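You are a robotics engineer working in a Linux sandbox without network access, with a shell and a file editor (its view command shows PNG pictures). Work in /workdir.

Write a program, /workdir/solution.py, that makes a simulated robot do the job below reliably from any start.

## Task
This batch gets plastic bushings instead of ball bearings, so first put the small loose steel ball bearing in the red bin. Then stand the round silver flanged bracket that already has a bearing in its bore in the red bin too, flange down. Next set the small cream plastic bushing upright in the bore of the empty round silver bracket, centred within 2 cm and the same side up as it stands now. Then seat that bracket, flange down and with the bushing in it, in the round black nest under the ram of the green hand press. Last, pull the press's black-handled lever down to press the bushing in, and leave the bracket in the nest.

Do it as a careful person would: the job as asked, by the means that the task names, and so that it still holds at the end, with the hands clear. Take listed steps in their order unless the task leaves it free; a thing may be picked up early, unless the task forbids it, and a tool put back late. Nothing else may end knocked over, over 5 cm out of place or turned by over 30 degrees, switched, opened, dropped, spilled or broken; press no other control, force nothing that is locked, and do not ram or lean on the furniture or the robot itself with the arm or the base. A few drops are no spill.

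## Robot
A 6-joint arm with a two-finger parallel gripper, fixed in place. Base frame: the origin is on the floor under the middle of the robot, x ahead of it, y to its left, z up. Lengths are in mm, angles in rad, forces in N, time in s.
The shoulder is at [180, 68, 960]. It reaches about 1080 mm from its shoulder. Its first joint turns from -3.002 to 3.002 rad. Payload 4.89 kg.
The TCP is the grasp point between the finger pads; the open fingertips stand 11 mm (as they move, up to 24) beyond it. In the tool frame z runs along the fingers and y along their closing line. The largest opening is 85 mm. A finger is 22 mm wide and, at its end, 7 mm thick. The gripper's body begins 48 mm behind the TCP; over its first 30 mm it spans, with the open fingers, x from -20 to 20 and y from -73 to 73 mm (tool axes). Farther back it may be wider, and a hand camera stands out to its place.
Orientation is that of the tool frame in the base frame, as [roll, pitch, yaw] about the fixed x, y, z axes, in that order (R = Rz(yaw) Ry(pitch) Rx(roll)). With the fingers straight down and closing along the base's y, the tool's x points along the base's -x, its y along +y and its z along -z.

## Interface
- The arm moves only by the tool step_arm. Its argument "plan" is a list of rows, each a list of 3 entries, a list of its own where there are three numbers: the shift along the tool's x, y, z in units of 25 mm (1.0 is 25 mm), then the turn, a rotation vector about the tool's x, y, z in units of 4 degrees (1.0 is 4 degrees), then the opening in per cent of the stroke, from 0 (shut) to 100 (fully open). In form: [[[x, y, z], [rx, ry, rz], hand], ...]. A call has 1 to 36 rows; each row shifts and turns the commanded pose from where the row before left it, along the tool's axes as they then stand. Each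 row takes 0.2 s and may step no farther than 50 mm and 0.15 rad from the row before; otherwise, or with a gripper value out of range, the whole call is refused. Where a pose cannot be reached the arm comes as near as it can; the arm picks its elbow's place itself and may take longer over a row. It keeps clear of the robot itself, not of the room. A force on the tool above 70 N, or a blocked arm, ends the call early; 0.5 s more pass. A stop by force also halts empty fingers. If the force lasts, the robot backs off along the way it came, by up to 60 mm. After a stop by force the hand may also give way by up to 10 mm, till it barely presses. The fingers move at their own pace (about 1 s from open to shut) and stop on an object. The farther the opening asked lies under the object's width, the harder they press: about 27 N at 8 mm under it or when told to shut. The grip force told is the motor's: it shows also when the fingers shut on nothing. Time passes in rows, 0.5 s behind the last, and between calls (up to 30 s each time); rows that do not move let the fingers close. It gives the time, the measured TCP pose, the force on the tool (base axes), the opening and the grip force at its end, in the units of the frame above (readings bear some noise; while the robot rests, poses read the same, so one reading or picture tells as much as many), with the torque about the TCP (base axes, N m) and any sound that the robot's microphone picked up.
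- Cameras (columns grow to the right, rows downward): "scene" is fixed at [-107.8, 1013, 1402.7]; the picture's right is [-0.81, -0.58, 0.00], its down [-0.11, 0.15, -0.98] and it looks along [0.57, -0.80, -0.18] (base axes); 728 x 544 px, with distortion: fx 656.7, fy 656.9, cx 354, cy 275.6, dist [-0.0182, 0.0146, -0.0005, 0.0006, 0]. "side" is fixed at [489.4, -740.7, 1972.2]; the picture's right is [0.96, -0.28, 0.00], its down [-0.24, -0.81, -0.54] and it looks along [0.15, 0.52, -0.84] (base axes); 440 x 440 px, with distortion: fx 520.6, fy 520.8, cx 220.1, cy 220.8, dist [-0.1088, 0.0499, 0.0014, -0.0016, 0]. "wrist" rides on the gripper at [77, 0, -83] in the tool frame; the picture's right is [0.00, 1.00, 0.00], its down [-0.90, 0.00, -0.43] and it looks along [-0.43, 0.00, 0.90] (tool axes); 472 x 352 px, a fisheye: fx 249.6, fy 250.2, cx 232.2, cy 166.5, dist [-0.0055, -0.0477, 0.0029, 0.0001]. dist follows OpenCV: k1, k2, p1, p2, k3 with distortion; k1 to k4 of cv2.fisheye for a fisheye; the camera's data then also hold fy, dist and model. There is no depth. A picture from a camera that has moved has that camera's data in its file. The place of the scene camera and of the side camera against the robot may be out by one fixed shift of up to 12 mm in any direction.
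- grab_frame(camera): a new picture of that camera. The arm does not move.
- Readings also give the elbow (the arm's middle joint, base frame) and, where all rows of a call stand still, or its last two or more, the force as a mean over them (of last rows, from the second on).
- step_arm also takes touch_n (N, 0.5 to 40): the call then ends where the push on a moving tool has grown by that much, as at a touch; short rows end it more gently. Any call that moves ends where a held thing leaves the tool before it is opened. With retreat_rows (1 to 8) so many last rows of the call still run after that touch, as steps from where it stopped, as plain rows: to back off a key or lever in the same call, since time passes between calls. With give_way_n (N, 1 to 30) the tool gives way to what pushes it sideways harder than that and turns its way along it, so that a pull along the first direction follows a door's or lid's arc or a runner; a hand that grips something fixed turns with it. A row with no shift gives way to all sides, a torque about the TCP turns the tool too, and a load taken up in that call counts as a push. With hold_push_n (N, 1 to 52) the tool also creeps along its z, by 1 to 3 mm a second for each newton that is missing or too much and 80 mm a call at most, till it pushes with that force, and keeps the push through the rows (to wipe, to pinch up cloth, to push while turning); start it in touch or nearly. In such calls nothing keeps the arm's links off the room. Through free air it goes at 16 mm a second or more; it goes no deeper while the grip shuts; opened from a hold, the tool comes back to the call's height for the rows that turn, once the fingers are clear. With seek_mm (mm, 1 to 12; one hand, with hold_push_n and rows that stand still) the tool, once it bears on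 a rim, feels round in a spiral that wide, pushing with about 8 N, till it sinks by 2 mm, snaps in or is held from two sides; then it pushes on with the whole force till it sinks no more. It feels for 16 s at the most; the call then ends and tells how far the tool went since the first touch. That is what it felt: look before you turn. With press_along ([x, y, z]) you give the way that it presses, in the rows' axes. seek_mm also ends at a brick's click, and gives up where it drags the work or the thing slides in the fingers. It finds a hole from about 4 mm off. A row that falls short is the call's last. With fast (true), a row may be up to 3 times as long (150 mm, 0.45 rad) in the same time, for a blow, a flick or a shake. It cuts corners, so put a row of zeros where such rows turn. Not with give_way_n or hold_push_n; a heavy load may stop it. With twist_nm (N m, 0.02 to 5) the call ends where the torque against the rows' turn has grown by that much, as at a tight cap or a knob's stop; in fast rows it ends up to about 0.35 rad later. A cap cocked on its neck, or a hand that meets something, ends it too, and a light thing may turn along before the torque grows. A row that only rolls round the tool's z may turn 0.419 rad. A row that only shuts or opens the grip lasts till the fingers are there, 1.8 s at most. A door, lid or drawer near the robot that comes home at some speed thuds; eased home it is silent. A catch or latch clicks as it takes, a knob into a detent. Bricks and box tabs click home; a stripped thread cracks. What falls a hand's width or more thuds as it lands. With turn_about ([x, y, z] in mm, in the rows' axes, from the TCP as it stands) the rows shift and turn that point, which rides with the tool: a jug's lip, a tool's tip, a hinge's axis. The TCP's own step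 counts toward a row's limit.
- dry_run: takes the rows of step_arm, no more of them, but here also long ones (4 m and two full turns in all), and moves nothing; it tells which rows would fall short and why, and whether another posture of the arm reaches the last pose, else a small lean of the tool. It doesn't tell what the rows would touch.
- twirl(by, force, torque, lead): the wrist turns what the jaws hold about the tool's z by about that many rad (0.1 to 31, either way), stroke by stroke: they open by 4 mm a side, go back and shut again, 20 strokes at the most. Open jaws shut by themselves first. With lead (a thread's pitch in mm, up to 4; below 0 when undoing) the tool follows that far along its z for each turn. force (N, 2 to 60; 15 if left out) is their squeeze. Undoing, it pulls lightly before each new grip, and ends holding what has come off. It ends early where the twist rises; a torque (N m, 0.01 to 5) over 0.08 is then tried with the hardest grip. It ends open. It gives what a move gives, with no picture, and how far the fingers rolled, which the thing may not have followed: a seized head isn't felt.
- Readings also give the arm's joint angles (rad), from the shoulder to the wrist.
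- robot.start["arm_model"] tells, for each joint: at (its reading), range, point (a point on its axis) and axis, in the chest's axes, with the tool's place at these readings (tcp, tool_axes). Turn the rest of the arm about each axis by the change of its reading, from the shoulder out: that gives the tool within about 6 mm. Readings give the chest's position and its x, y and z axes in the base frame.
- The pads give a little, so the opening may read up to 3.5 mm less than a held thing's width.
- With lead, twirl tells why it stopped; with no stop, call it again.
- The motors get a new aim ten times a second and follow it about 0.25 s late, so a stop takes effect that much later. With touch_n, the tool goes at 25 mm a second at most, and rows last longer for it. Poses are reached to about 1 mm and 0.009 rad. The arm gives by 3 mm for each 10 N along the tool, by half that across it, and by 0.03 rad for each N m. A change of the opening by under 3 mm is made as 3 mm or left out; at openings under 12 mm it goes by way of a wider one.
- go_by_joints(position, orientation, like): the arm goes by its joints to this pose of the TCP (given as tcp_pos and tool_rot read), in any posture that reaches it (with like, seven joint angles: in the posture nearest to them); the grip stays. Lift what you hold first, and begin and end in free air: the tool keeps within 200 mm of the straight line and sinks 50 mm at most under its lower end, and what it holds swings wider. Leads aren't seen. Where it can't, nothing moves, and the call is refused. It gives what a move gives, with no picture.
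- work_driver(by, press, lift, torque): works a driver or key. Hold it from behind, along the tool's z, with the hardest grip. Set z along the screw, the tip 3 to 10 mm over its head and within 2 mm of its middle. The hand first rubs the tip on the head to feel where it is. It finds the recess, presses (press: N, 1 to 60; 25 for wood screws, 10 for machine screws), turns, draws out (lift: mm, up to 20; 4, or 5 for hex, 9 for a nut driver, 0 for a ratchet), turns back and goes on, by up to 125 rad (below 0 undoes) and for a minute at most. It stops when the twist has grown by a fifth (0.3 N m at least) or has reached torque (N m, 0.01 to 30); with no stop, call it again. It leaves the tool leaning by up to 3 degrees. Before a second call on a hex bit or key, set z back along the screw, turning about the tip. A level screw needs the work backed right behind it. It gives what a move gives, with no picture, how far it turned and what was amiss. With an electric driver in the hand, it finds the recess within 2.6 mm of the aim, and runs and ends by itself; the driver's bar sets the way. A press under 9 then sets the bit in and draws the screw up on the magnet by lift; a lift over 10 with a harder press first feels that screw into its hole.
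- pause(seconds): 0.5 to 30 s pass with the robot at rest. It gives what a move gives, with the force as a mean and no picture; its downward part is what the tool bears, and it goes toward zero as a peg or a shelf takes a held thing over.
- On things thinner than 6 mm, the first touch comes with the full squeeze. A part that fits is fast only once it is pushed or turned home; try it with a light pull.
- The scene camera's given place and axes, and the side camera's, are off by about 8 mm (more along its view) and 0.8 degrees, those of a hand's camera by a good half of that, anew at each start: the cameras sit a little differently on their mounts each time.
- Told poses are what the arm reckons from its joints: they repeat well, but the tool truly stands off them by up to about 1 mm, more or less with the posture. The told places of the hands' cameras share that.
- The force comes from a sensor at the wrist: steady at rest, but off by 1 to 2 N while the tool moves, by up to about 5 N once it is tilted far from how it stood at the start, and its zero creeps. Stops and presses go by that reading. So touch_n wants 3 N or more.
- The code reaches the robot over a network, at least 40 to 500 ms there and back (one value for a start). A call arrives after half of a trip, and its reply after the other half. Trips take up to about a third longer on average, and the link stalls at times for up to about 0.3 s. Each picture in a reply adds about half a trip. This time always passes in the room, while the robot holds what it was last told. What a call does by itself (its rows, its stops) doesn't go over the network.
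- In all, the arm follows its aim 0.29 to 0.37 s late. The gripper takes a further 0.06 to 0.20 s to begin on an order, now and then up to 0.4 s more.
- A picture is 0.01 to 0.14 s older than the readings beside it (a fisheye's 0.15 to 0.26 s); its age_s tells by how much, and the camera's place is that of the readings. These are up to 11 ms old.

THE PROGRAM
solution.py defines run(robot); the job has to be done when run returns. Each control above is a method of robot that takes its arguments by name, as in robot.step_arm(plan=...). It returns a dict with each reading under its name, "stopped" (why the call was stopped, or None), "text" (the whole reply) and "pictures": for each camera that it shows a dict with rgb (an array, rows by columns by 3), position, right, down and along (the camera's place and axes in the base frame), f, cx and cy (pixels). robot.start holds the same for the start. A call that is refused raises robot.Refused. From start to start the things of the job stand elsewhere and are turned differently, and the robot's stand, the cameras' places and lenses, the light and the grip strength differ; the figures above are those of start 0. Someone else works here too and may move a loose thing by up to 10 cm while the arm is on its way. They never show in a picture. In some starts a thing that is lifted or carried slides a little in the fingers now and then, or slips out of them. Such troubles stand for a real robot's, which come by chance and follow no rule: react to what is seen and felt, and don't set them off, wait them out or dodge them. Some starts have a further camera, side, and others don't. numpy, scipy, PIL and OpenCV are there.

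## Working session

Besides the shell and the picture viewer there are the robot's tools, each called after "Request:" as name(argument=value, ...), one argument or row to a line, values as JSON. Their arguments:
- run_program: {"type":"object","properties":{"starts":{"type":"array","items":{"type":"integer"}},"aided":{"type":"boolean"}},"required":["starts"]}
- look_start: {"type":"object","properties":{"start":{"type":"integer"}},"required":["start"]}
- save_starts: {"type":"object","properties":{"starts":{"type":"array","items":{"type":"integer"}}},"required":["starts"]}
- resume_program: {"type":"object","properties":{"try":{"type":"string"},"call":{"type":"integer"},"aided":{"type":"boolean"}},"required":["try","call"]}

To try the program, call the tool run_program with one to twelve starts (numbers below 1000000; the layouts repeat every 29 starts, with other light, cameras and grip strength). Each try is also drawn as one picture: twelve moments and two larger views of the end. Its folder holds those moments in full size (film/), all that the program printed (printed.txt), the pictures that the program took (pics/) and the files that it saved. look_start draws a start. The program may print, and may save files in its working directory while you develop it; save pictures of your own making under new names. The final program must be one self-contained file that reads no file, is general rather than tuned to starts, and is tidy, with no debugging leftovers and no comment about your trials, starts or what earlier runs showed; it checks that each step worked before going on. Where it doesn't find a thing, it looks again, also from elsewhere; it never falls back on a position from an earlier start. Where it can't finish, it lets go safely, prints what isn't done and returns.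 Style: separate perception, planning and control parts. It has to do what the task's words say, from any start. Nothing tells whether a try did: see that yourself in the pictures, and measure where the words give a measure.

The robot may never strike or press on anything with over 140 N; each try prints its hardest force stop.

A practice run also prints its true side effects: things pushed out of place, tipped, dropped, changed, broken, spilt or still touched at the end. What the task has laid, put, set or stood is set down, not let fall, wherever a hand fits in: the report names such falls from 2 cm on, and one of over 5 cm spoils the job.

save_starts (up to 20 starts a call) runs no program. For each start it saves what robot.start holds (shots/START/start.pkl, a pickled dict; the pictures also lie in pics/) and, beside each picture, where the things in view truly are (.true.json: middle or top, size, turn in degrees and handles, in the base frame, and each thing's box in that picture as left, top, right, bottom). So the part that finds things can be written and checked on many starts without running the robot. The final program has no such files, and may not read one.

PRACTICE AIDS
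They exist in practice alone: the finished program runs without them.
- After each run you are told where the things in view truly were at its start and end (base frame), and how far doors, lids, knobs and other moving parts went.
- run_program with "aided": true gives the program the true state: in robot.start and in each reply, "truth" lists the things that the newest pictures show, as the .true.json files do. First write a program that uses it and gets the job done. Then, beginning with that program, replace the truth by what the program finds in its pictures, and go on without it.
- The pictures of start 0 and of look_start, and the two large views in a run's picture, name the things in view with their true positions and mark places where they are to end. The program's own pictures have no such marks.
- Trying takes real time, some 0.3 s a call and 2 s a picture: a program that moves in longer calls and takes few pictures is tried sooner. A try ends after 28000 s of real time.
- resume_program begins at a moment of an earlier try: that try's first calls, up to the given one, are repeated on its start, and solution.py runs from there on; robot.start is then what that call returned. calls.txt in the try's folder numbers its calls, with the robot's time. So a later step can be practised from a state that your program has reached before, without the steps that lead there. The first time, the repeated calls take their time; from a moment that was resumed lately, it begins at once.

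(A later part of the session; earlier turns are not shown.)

View /workdir/v/a.png

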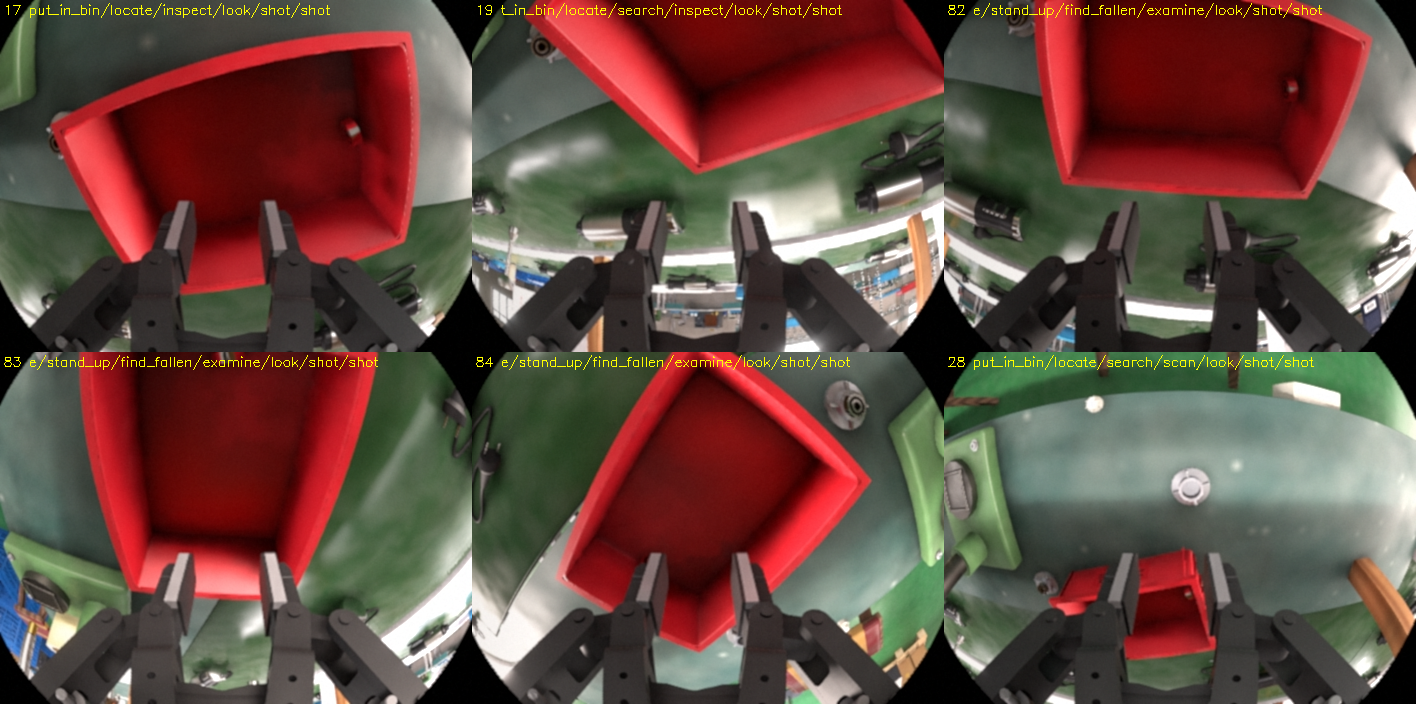

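View /workdir/v/b.png

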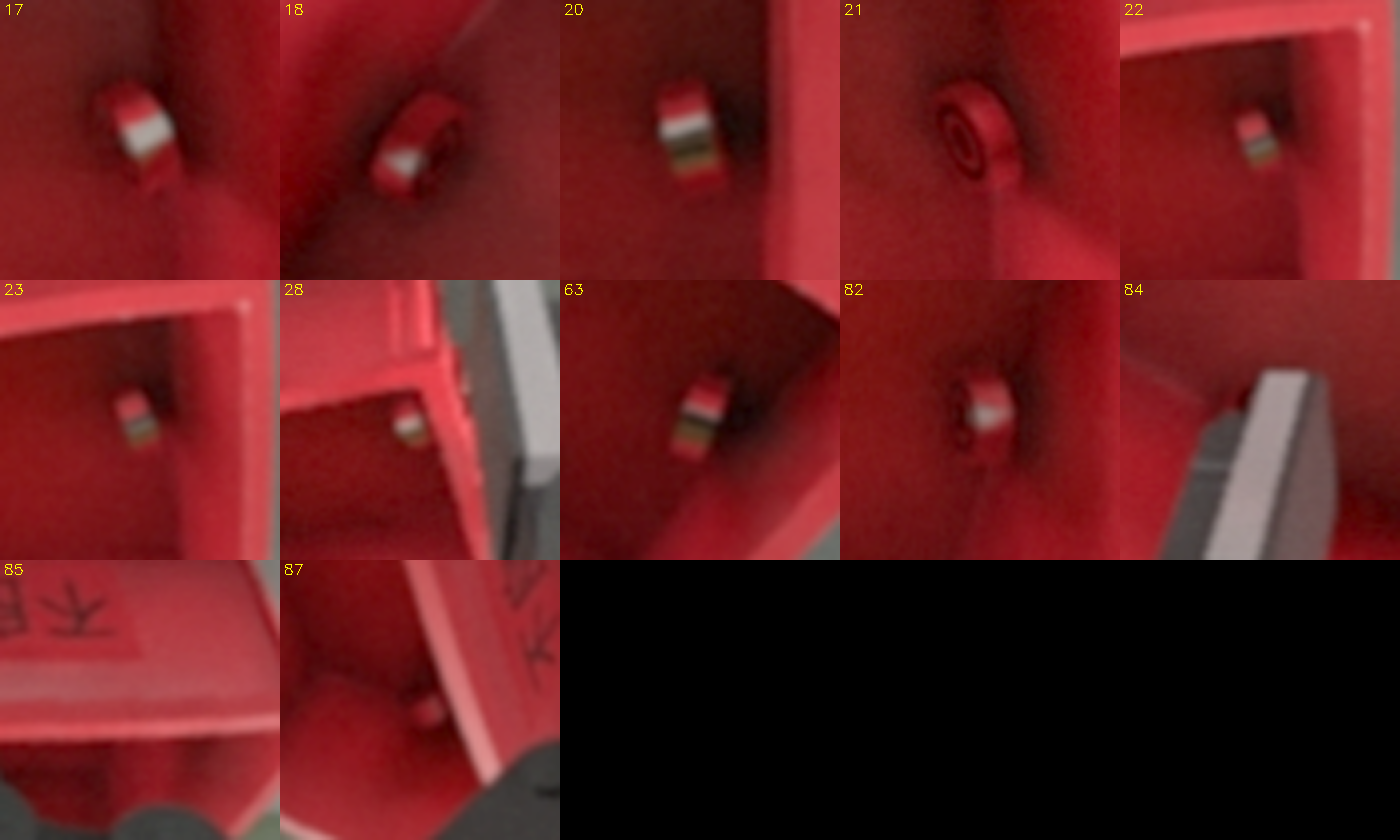

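```bash
cd /workdir && ls && wc -l src/*.py && cat build.sh && cat ed.py
```

```text
S.npy
build.sh
cal_1.npy
cal_11.npy
cal_19.npy
cal_29.npy
cal_6.npy
cal_8.npy
cals.pkl
dev.py
ed.py
explib.py
fing.py
fing2.py
lg.py
mont.py
pd.py
pics
pm.py
probe.py
replay.py
runs
sfm.py
shots
slips.py
solution.py
src
src_bak1
src_bak2
src_bak3
src_bak4
src_bak5
src_bak6
start0
stats.py
summ.py
t_bin.py
t_bins.py
t_binseq.py
t_cal.py
t_cls.py
t_drop.py
t_eval.py
t_feat.py
t_feat2.py
t_feat3.py
t_feat4.py
t_feat5.py
t_feat6.py
t_feat7.py
t_first.py
t_first2.py
t_lever.py
t_lie.py
t_marg.py
t_miss.py
t_near.py
t_nest.py
t_ov.py
t_ov2.py
t_parts.py
t_plan.py
t_press.py
t_rep.py
t_rings.py
t_scan.py
t_scan2.py
t_set.py
t_show.py
t_tmp.py
t_top.py
t_way1.py
tl.py
tp.py
v
v1.py
wm.py
   289 src/a_geometry.py
   613 src/b_perception.py
    33 src/b_stub.py
   523 src/c_planning.py
   612 src/d_control.py
    55 src/z_dev.py
    32 src/z_drop.py
    18 src/z_press.py
     4 src/z_stub.py
    22 src/z_topple.py
  2201 total
#!/bin/bash
# build.sh stub | dev | final
cd /workdir/src
case $1 in
 stub) F="a_geometry.py b_stub.py c_planning.py d_control.py z_stub.py";;
 dev) F="a_geometry.py b_perception.py c_planning.py d_control.py z_dev.py";;
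 *) F="a_geometry.py b_perception.py c_planning.py d_control.py";;
esac
python - $F <<'P'
import sys
open('../solution.py','w').write('\n\n\n'.join(open(f).read().strip('\n') for f in sys.argv[1:])+'\n')
P
cd ..; python -c "import solution" && wc -l solution.py
A,B,C,D,Z='src/a_geometry.py','src/b_perception.py','src/c_planning.py','src/d_control.py','src/z_dev.py'
def sub(f,a,b):
    s=open(f).read(); assert s.count(a)==1,(f,a,s.count(a)); open(f,'w').write(s.replace(a,b))
def between(f,a,b,new):
    """replace from the start of a up to (not including) b"""
    s=open(f).read(); assert s.count(a)==1,(f,a,s.count(a)); i=s.index(a); j=s.index(b,i+1); open(f,'w').write(s[:i]+new+s[j:])
```

```bash
cd /workdir && cat src/d_control.py
```

```text
# ======================================================================================
# Control
# ======================================================================================

MAX_ROWS, ROW_SHIFT, ROW_TURN = 36, 25.0, 4 * DEG
LONGEST_SHIFT, LONGEST_TURN = 48.0, 0.145
TRAVEL_STRIDE, CARRY_STRIDE, GUARDED_STRIDE, FEELING_STRIDE = 38.0, 24.0, 5.0, 1.5
DEAD_BAND, DEAD_TURN = 1.2, 0.006      # how far the arm may rest from the pose it was told
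GUARD_FORCE, TOUCH_FORCE, PRESS_FORCE = 7.0, 4.0, 26.0
CLOSEST_LOOK, CLOSE_LOOK, NEST_LOOK, WIDE_LOOK = 160.0, 205.0, 260.0, 330.0
WIDEST_SWING = 1.6      # of the first joint; farther round, the arm is at its own stand
HANDLE_WIDTHS = (22.0, 33.0)
NEST_PLAY = 5.5      # how far off the nest's middle a seated bracket may seem to be
LEVER_FREE, LEVER_PRESSING, LEVER_END = 80, 86, 94      # degrees; the ram meets the bushing at 87
ATTEMPTS, MOST_LEADS, MOST_TURNS = 8, 36, 5


class Arm:
    """Drives the robot along paths, and keeps track of the pose that it was last told."""

    def __init__(self, robot):
        self.robot, self.reading = robot, robot.start
        self.told_position, self.told_axes = self.position, self.axes
        self.pose = make_pose(self.position, np.arctan2(-self.axes[1, 0], -self.axes[0, 0]))
        self.trail = self.pose[None]
        self.trim = np.zeros(3)
        self.opening = self.width
        self.gripped = 0.0       # the width of the part in the fingers, for as long as they have it

    @property
    def position(self):
        return np.array(self.reading["tcp_pos"], float)

    @property
    def axes(self):
        return Rotation.from_euler("xyz", self.reading["tool_rot"]).as_matrix()

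    @property
    def width(self):
        return self.reading["gripper_width"]

    def send(self, poses, **options):
        """One call of the robot, with a row for each pose. Tells why it was stopped, if it was."""
        rows, grip = [], float(np.clip(100 * self.opening / STROKE, 0, 100))
        position, axes = self.told_position, self.told_axes
        for target, turned in zip(poses[:, :3] + self.trim, tool_axes(poses)):
            shift = limited(axes.T @ (target - position), LONGEST_SHIFT)
            turn = limited(Rotation.from_matrix(axes.T @ turned).as_rotvec(), LONGEST_TURN)
            rows.append([np.round(shift / ROW_SHIFT, 6).tolist(),
                         np.round(turn / ROW_TURN, 6).tolist(), grip])
            position, axes = position + axes @ shift, axes @ Rotation.from_rotvec(turn).as_matrix()
        try:
            self.reading = self.robot.step_arm(plan=rows, **options)
        except self.robot.Refused as refusal:
            raise Trouble(f"a move was refused: {refusal}") from refusal
        stopped = self.reading["stopped"] or self.reckon(position, axes)
        if stopped:
            self.take_stock(sample_path([self.pose, *poses], 2.0, 0.01))
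        else:
            self.pose = poses[-1]
        if self.width < self.gripped - 4 or "left the tool" in (stopped or ""):
            self.gripped = 0.0
            raise Trouble("the fingers have lost their hold")
        return stopped

    def reckon(self, position, axes):
        """Keep the told pose within the dead band of the measured one; tell if it is far off."""
        slack = position - self.position
        twist = Rotation.from_matrix(self.axes.T @ axes).as_rotvec()
        band = DEAD_BAND + 0.3 * np.linalg.norm(self.reading["ft_force"])
        turn = DEAD_TURN + 0.03 * np.linalg.norm(self.reading["ft_torque"])
        self.told_position = self.position + limited(slack, band)
        self.told_axes = self.axes @ Rotation.from_rotvec(limited(twist, turn)).as_matrix()
        far_off = np.linalg.norm(slack) > band + 15 or np.linalg.norm(twist) > turn + 0.12
        return "the arm fell short" if far_off else None

    def nearest(self, path):
        """The index of the pose on a path that the tool is nearest to."""
        return int(np.argmin(np.linalg.norm(path[:, :3] - self.position, axis=1)
                             + 200 * np.linalg.norm(tool_axes(path) - self.axes, axis=(1, 2))))

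    def take_stock(self, path):
        """After a stop, go on from where the tool got to."""
        self.told_position, self.told_axes, self.trim = self.position, self.axes, np.zeros(3)
        self.trail = path[:self.nearest(path) + 1]
        self.pose = make_pose(self.position, *self.trail[-1, 3:])

    def follow(self, corners, stride=TRAVEL_STRIDE, touch=None, smooth=False):
        """Move through the corners. With a touch force, tells whether a touch ended the move."""
        poses, corners = [self.pose], [self.pose, *corners]
        for start, end in zip(corners, corners[1:]):
            if np.abs(end - start).max() > 1e-6:
                poses.extend(sample_path([start, end], stride, 0.12)[1:])
                poses.extend([] if smooth else [end])
        poses = np.array([*poses, corners[-1]])
        options = {"touch_n": touch} if touch else {}
        for first in range(0, len(poses), MAX_ROWS):
            stopped = self.send(poses[first:first + MAX_ROWS], **options)
            if not stopped:
                continue
            if touch and "as much as was asked" in stopped:
                return True
            self.send(self.trail[:-30:-4])
            raise Blocked(stopped)
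        return False

    def approach(self, *corners):
        """Move slowly through what should be free air, and back if the hand meets something."""
        for corner in corners:
            start = self.pose
            if self.follow([corner], GUARDED_STRIDE, touch=GUARD_FORCE):
                self.follow([start], 2 * GUARDED_STRIDE)
                raise Trouble("the hand met something")

    def rise(self, height, stride=2 * GUARDED_STRIDE):
        self.follow([shifted(self.pose, height * UP)], stride)

    def settle(self):
        """Take up what the arm falls short of its pose, for the moves that follow."""
        for _ in range(2):
            miss = self.pose[:3] - self.position
            if np.linalg.norm(miss[:2]) > 0.3:
                self.trim = np.clip(self.trim + miss * [1, 1, 0], -2.0, 2.0)
                self.follow([])

    def set_opening(self, opening):
        if abs(opening - self.opening) > 1:
            self.opening = opening
            self.send(self.pose[None])

    def shot(self):
        """A picture of the hand camera, taken when the arm has come to rest."""
        self.send(np.array([self.pose] * 2))
        picture = self.robot.grab_frame(camera="wrist")["pictures"]["wrist"]
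        return Shot(picture, self.position, self.axes, self.width)


class Worker:
    """Moves about, looks for things, takes them and sets them down."""

    def __init__(self, robot):
        self.arm, self.scene = Arm(robot), Scene()
        self.planner = Planner(Kinematics(robot.start), self.scene)
        self.eyes = Eyes(self.scene)
        self.hold = None
        self.releases = []       # where parts have left the fingers, the latest first

    # ---- moving ----

    def load_spheres(self):
        return self.hold.spheres() if self.hold else np.zeros((0, 4))

    def spheres(self):
        return np.vstack([hand_spheres(self.arm.width), self.load_spheres()])

    def travel(self, goal):
        """Go to a pose by a free way. Returns the whole turns that its angles were changed by."""
        arm = self.arm
        *free, end = self.planner.way(arm.pose, goal, self.spheres(), bool(self.hold))
        arm.trim = np.zeros(3)
        arm.follow(free, CARRY_STRIDE if self.hold else TRAVEL_STRIDE)
        if np.abs(end - arm.pose).max() > 1e-6:
            arm.approach(end)
        return end - goal

    def check_way_down(self, pose, without):
        """Make sure that nothing has come into the way since it was planned."""
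        blocks = obstacles(self.scene, without)
        if (self.eyes.stray_red is not None
                or self.planner.room_along([self.arm.pose, pose], self.spheres(), blocks) < 1):
            raise Trouble("the way down is no longer free")

    # ---- looking ----

    def shot(self):
        return self.eyes.keep(self.arm.shot())

    def look(self):
        """Take a picture; each one also tells where the bin stands now."""
        view = self.eyes.view(self.shot(), self.load_spheres())
        self.eyes.watch_bin(view)
        return view

    def go_to_see(self, place, distance, slope=15 * DEG, turn=0.0):
        tilts = [self.hold.tilt] if self.hold else np.array([0, 15, 30, 45]) * DEG
        self.travel(self.planner.viewpoint(place, distance, self.spheres(), tilts, slope, turn))

    def scan(self, place, turn):
        """Look over a stretch of the bench. Returns leads: sightings of what may be parts."""
        self.go_to_see(place, WIDE_LOOK, 20 * DEG, turn)
        return self.eyes.sightings(self.look(), place, 230, Eyes.FAINT_SCORE)

    def inspect(self, place, expected=(), turn=0.0):
        """Note which part stands at a place. Returns leads to others near it."""
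        if place[2] > BIN_FLOOR_Z:
            self.go_to_see(place, NEST_LOOK, 40 * DEG, turn)
        else:
            self.go_to_see(place, CLOSE_LOOK, 15 * DEG, turn)
        view = self.look()
        self.eyes.identify(view, place, expected)
        if any(kind in self.scene.parts for kind in expected):
            return []
        return self.eyes.sightings(view, place, 115)

    def search(self, wanted, leads, lookouts):
        """Follow up leads, the best first, and look out for more till a wanted part is known."""
        parts, inspected = self.scene.parts, []
        while not any(kind in parts for kind in wanted):
            leads = [lead for lead in leads if all(np.linalg.norm(lead.foot - place) > 15
                                                   for place in [*parts.values(), *inspected])]
            if not leads and not lookouts or len(inspected) > MOST_LEADS:
                raise NotFound(f"the {wanted[0].label} was not found")
            with suppress(OutOfReach):
                if leads:
                    inspected.append(max(leads, key=lambda lead: lead.score).foot)
                    leads += self.inspect(inspected[-1])
                else:
                    leads = self.scan(*lookouts.pop(0))
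        return leads

    def locate(self, *wanted):
        """Measure a part from close by, and search for it if it is not where it was."""
        parts = self.scene.parts
        if not any(kind in parts for kind in wanted):
            self.stand_up(wanted[0])
        last, leads = [parts.pop(kind) for kind in wanted if kind in parts][0], []
        for turn in (0.0, -90 * DEG):
            if not any(kind in parts for kind in wanted):
                leads += self.inspect(last, wanted, turn)
        self.search(wanted, leads, [(last, 0.0), (last, 90 * DEG), *self.planner.lookouts()])

    def examine(self, kind, place, distance, reach):
        """How a part lies near a place, as seen from three sides, or None."""
        self.scene.parts[kind.fallen], views = place, []
        for turn in np.array([20, -100, 140]) * DEG:
            with suppress(OutOfReach):
                self.go_to_see(place, distance, 30 * DEG, turn)
                views.append(self.look())
        return self.eyes.lie(views, kind, place, reach) if views else None

    def find_fallen(self, kind):
        """Look for a part that may lie any way up, first where parts were last let go."""
        elsewhere = [place for place, turn in self.planner.lookouts() if not turn]
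        for place in self.releases[:3] + elsewhere:
            lie = self.examine(kind, place, CLOSE_LOOK + 15, reach=100)
            if lie and (lie.lean or np.linalg.norm(lie.place - place) > 50):
                lie = self.examine(kind, lie.place, CLOSEST_LOOK, reach=0)
            if lie:
                self.scene.parts[kind.fallen] = lie.place
                return lie
        raise NotFound(f"the {kind.label} was not found")

    def find_bin(self):
        """Where the place of the bin is in doubt, look at it from above."""
        for place, turn in self.planner.lookouts()[::2]:
            red = self.eyes.stray_red
            if self.scene.bin and red is None:
                return
            self.go_to_see(place if red is None else red, 280, 10 * DEG, turn)
            self.look()
        raise NotFound("the bin was not found")

    # ---- taking and setting down ----

    def take(self, kind, grasp):
        """Close in on a part, look at it again, grip it and lift it."""
        arm, parts = self.arm, self.scene.parts
        grasp = self.reach_over(kind, grasp)
        hover = hover_height(grasp[4]) * UP
        arm.approach(shifted(grasp, hover))
        foot = self.eyes.measure(self.look(), kind)
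        grasp, parts[kind] = shifted(grasp, foot - parts[kind]), foot
        self.check_way_down(grasp, without=(kind,))
        arm.follow([shifted(grasp, hover)], GUARDED_STRIDE)
        arm.approach(grasp)
        self.grip(Hold(kind, grasp[4], arm.axes.T @ (foot - arm.position) * [1, 0, 1]))

    def reach_over(self, kind, grasp):
        """Bring the open hand over a grasp, and return that grasp as the arm will come to it."""
        if grasp is None:
            self.draw_out(kind)
            raise Trouble(f"the hand had no room to take the {kind.label}")
        self.arm.set_opening(kind.opening)
        return grasp + self.travel(shifted(grasp, SAFE_HEIGHT * UP))

    def draw_out(self, kind):
        """Draw a part out of a tight spot with the shut fingertips."""
        arm, parts = self.arm, self.scene.parts
        pose, shift = self.planner.nudge(kind)
        arm.set_opening(0.0)
        pose = pose + self.travel(shifted(pose, SAFE_HEIGHT * UP))
        lowest = max(pose[2] - 12, parts[kind][2] + fingertip_reach(0) + 5)
        if arm.follow([shifted(pose, (min(lowest, pose[2]) - pose[2]) * UP)], 3.0, TOUCH_FORCE):
            arm.rise(-1.5)
        arm.follow([shifted(arm.pose, shift)], GUARDED_STRIDE, touch=3 * GUARD_FORCE)
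        arm.rise(SAFE_HEIGHT - 20)
        arm.set_opening(kind.opening)
        parts[kind] = parts[kind] + shift
        self.releases.insert(0, parts[kind])
        self.doubt(kind)

    def doubt(self, kind):
        """Forget the place of a part that may have come to rest the wrong way up."""
        if kind is not BEARING:
            del self.scene.parts[kind]

    def grip(self, hold):
        arm, kind = self.arm, hold.kind
        arm.set_opening(0.0)
        if not kind.widths[0] <= arm.width <= kind.widths[1]:
            arm.set_opening(kind.opening)
            raise Trouble(f"the fingers missed the {kind.label}")
        self.hold, arm.gripped = hold, arm.width
        del self.scene.parts[kind]
        arm.rise(14, GUARDED_STRIDE)

    def stand_up(self, kind):
        """Find a part that has fallen or gone missing, and turn it till it stands upright."""
        parts = self.scene.parts
        if self.hold:
            self.set_aside()
        for _ in range(MOST_TURNS):
            lie = self.find_fallen(kind)
            grasp, hold = self.planner.turning_grasp(kind.fallen, lie)
            if lie.lean < (1 if hold else 30) * DEG:
                parts[kind] = parts.pop(kind.fallen)
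                return
            self.arm.approach(self.reach_over(kind.fallen, grasp))
            self.grip(hold)
            self.set_aside()
        raise Trouble(f"the {kind.label} does not stand upright")

    def feel_down(self, pose, start):
        """Lower the held part gently from a height over a pose; returns the height of the touch."""
        arm, near = self.arm, shifted(pose, start * UP)
        touched = (arm.pose[2] > near[2] + 1 and arm.follow([near], GUARDED_STRIDE, GUARD_FORCE)
                   or arm.follow([shifted(pose, -7 * UP)], FEELING_STRIDE, TOUCH_FORCE))
        if not touched:
            raise Trouble("nothing was felt under the part")
        return arm.position[2] - pose[2]

    def feel_for_seat(self, pose, start, seated, step):
        """Lower the held part into a seat. Where it lands high, try around for a lower spot."""
        def height_at(spot):
            self.arm.rise(pose[2] + start - self.arm.pose[2], GUARDED_STRIDE)
            self.arm.follow([shifted(spot, start * UP)], GUARDED_STRIDE)
            self.arm.settle()
            return self.feel_down(spot, start)

        turns = pose[3] + np.array([0, 180, 90, 270, 45, 225, 135, 315]) * DEG
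        spots, heights = [pose, *(shifted(pose, turn_z(turn) @ [step, 0, 0]) for turn in turns)], []
        for spot in spots:
            heights.append(height_at(spot))
            if heights[-1] <= seated or np.ptp(heights) > 4:
                break
        lowest = int(np.argmin(heights))
        return heights[-1] if lowest == len(heights) - 1 else height_at(spots[lowest])

    def let_go(self):
        """Open the fingers, and note the part under where it was held."""
        arm, hold, self.hold = self.arm, self.hold, None
        foot = arm.position + arm.axes @ hold.in_hand
        foot[2] = resting_height(self.scene, foot)
        self.scene.parts[hold.kind], arm.gripped = foot, 0.0
        self.releases.insert(0, foot)
        arm.set_opening(hold.kind.opening)

    def set_aside(self, pose=None):
        """Stand the held part on an open spot of the bench, or at a pose right below."""
        if pose is None:
            pose = self.planner.bench_place(self.hold, self.arm.pose)
            pose = pose + self.travel(shifted(pose, HOVER * UP))
        self.feel_down(pose, 12)
        self.let_go()
        clear, _ = self.planner.lifted_clear(self.arm.pose, self.spheres(), obstacles(self.scene))
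        self.arm.follow([clear], 2 * GUARDED_STRIDE)

    def tend_held_part(self):
        """Open the fingers if a part has slipped out of them; set it down if they hold it badly."""
        arm, hold = self.arm, self.hold
        if not hold or arm.gripped and hold.kind.upright:
            return
        arm.follow([])
        if arm.gripped:
            self.set_aside()
        elif arm.width < 8:
            self.let_go()
        else:
            arm.gripped = arm.width
            hold.in_hand -= arm.axes.T @ ((BOSS_HEIGHT - hold.kind.tip_height) * UP)
            self.set_aside(self.planner.place_below(hold, arm.pose))
        self.doubt(hold.kind)


class Job(Worker):
    """The steps of the job. Each one checks its result and can be tried again."""

    def find_station(self):
        """Find the press, and with it the bench; then measure it from nearer and nearer."""
        eyes, scene = self.eyes, self.scene
        self.arm.set_opening(STROKE)
        if not scene.press:
            self.find_bench()
        del eyes.press_shots[1:]
        for slope, turn in np.array([(40, 0), (35, -60)]) * DEG:
            self.go_to_see(scene.press.to_base([0, 0, NEST_Z]), NEST_LOOK + 10, slope, turn)
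            eyes.press_shots.append(self.shot())
        eyes.measure_station()

    def find_bench(self):
        """Check guesses at the press from before the bench, till one of them proves right."""
        arm, eyes, scene = self.arm, self.eyes, self.scene
        for guess in self.press_guesses():
            scene.press, way = guess, [arm.pose]
            with suppress(OutOfReach, Blocked):
                way = self.planner.way(arm.pose, self.planner.overview(), self.spheres())
                arm.follow(way)
                eyes.press_shots = [self.shot()]
                scene.press, score = find_press(eyes.view(eyes.press_shots[0]), guess.origin, 110,
                                                4, guess.yaw + np.arange(-14, 15) * DEG)
                if score > 0.58:
                    return
            scene.press, way = None, sample_path(way, TRAVEL_STRIDE, 0.12)
            arm.follow(way[arm.nearest(way)::-1], smooth=True)
        raise NotFound("the press was not found")

    def press_guesses(self):
        """Look round from high up, for places of the press that one view or two bear out well."""
        arm, foot = self.arm, self.planner.arm.base * [1, 1, 0]
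        start, swing, side, seen = arm.pose, arm.reading["joint angles"][0], 1, []
        for turn in np.array([0, 30, 60, -30, -60, 0]) * DEG:
            if turn and abs(swing + side * turn) > WIDEST_SWING:
                continue
            arm.follow([make_pose(foot + turn_z(angle) @ (start[:3] - foot), start[3] + angle)
                        for angle in np.linspace(arm.pose[3] - start[3], side * turn, 9)],
                       smooth=True)
            press, score = find_press(self.eyes.view(self.shot()), foot, 1150, 10,
                                      np.arange(0, 360, 5) * DEG)
            if not turn:
                side = np.copysign(1, np.cross(start[:3] - foot, press.origin - foot)[2])
            seen.append((press, score - 0.3))
            if sum(weight for other, weight in seen if other.is_near(press)) > 0.35:
                yield press

    def survey(self):
        """Find the bin and all four parts."""
        self.scene.parts.clear()
        lookouts = self.planner.lookouts()
        leads = [lead for lookout in lookouts[:3] for lead in self.scan(*lookout)]
        self.find_bin()
        lookouts = lookouts[3:]
        for kind in KINDS:
            leads = self.search((kind,), leads, lookouts)
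        self.eyes.measure_station()

    def put_in_bin(self, kind):
        arm, planner, scene = self.arm, self.planner, self.scene
        self.find_bin()
        if not self.hold:
            self.locate(kind)
            grasp = planner.grasp(kind, planner.bin_places)
            if grasp is None and in_bin(scene, scene.parts[kind]):
                return
            self.take(kind, grasp)
        pose = planner.choose(*planner.bin_places(self.hold), arm.pose)
        if pose is None:
            self.set_aside()
            raise Trouble("the hand has no room in the bin")
        pose = pose + self.travel(shifted(pose, SAFE_HEIGHT * UP))
        self.look()
        if not self.eyes.bin_in_sight:
            self.eyes.stray_red = scene.bin.origin + BIN_RIM_Z * UP
        if not in_bin(scene, arm.position + arm.axes @ self.hold.in_hand):
            raise Trouble("the bin has moved")
        self.check_way_down(pose, without=())
        if self.feel_down(pose, 12) > 20:
            raise Trouble("something is in the way in the bin")
        self.let_go()
        arm.rise(SAFE_HEIGHT)
        self.locate(kind)
        if not in_bin(scene, scene.parts[kind]):
            raise Trouble(f"the {kind.label} is not in the bin")

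    def fit_bushing(self):
        arm, planner, parts = self.arm, self.planner, self.scene.parts
        self.locate(EMPTY, FITTED)
        if FITTED in parts:
            parts.pop(BUSHING, None)
            return
        self.find_bin()
        if not self.hold:
            self.locate(BUSHING)
            self.take(BUSHING, planner.grasp(BUSHING, planner.bore_places))
        pose = planner.choose(*planner.bore_places(self.hold), arm.pose)
        if pose is None:
            self.set_aside()
            raise Trouble("the hand has no room at the empty bracket")
        pose = pose + self.travel(shifted(pose, HOVER * UP))
        foot = self.eyes.measure(self.look(), EMPTY)
        pose, parts[EMPTY] = shifted(pose, foot - parts[EMPTY]), foot
        self.check_way_down(pose, without=(EMPTY,))
        arm.follow([shifted(pose, HOVER * UP)], GUARDED_STRIDE)
        arm.approach(shifted(pose, 17 * UP))
        if self.feel_for_seat(pose, 17, seated=5.0, step=1.3) > 5.0:
            raise Trouble("the bushing does not go into the bore")
        self.let_go()
        del parts[BUSHING]
        arm.rise(SAFE_HEIGHT)
        self.locate(EMPTY, FITTED)
        if FITTED not in parts:
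            raise Trouble("the bushing is not in the bore")

    def bracket_in_nest(self):
        """Look at the bracket; tells whether it sits in the nest."""
        self.locate(EMPTY, FITTED)
        if FITTED not in self.scene.parts:
            raise Undone("the bushing has left the bracket")
        return np.abs(self.scene.press.to_local(self.scene.parts[FITTED])[:2]).max() < NEST_PLAY

    def seat_bracket(self):
        arm, planner = self.arm, self.planner
        if not self.hold:
            if self.bracket_in_nest():
                return
            self.find_bin()
            grasp = planner.grasp(FITTED, tilts=[NEST_TILT])
            self.take(FITTED, planner.grasp(FITTED) if grasp is None else grasp)
        if self.hold.tilt != NEST_TILT:
            self.set_aside()
            raise Trouble("the bracket had to be moved to where the hand has room")
        poses = planner.nest_approach(self.hold)
        _, seated, away = poses + self.travel(poses[0])
        arm.approach(shifted(seated, NEST_HOVER * UP))
        self.feel_for_seat(seated, NEST_HOVER, seated=3.5, step=3.5)
        self.let_go()
        lifted = shifted(arm.pose, 9 * UP)
        arm.follow([lifted, backed_off(lifted, 25), away], GUARDED_STRIDE)
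        if not self.bracket_in_nest():
            raise Trouble("the bracket is not in the nest")

    def pull_lever(self):
        arm, planner = self.arm, self.planner
        arc = planner.lever_arc(np.arange(LEVER_END + 1) * DEG, *planner.lever_grip())
        arm.set_opening(HANDLE_OPENING)
        arc += self.travel(backed_off(arc[0], HANDLE_STANDOFF))
        standoff = arm.pose
        arm.approach(arc[0])
        try:
            arm.set_opening(0.0)
            self.check_handle()
            arm.follow(arc[4:LEVER_FREE + 1:4], CARRY_STRIDE, smooth=True)
            arm.follow(arc[LEVER_FREE + 1:], 2.5, touch=PRESS_FORCE, smooth=True)
            self.check_handle()
            if arm.nearest(arc) < LEVER_PRESSING:
                raise Trouble("the lever stopped short")
        finally:
            arm.follow([*arc[:arm.nearest(arc)][::-4], arc[0]], CARRY_STRIDE, smooth=True)
            arm.set_opening(HANDLE_OPENING)
            arm.follow([standoff], 2 * GUARDED_STRIDE)
        if not self.bracket_in_nest():
            raise Undone("the bracket has left the nest")

    def check_handle(self):
        if not HANDLE_WIDTHS[0] < self.arm.width < HANDLE_WIDTHS[1]:
            raise Trouble("the handle is not in the fingers")

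    def recover(self, trouble, count):
        """Get ready to try a step again, with other choices each further time."""
        self.planner.padding += 7 * isinstance(trouble, Blocked)
        self.planner.variety = min(max(count - 1, 0), 3)

    def withdraw(self):
        """Set down what is still held, and take the hand away from the work."""
        self.planner.padding = self.planner.variety = 0.0
        for count in range(2, 5):
            try:
                self.tend_held_part()
                if self.hold:
                    self.set_aside()
                if self.scene.press:
                    self.travel(self.planner.overview())
                return
            except Trouble as trouble:
                print(f"Trying to withdraw the hand: {trouble}.")
                self.recover(trouble, count)


def run(robot):
    job = Job(robot)
    steps = [("find the press", job.find_station),
             ("find the bin and the parts", job.survey),
             ("put the ball bearing in the bin", lambda: job.put_in_bin(BEARING)),
             ("stand the loaded bracket in the bin", lambda: job.put_in_bin(LOADED)),
             ("set the bushing in the empty bracket", job.fit_bushing),
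             ("seat the bracket in the nest", job.seat_bracket),
             ("press the bushing in", job.pull_lever)]
    done, troubles = 0, [0] * len(steps)
    while done < len(steps) and max(troubles) < ATTEMPTS:
        name, step = steps[done]
        try:
            job.tend_held_part()
            step()
            done += 1
            job.planner.padding = job.planner.variety = 0.0
        except Trouble as trouble:
            print(f"Trying to {name}: {trouble}.")
            troubles[done] += trouble.attempts_used
            job.recover(trouble, troubles[done])
            done -= isinstance(trouble, Undone)
    job.withdraw()
    left = "; ".join(name for name, _ in steps[done:])
    print(f"Not done: {left}." if left else "The job is done.")
```

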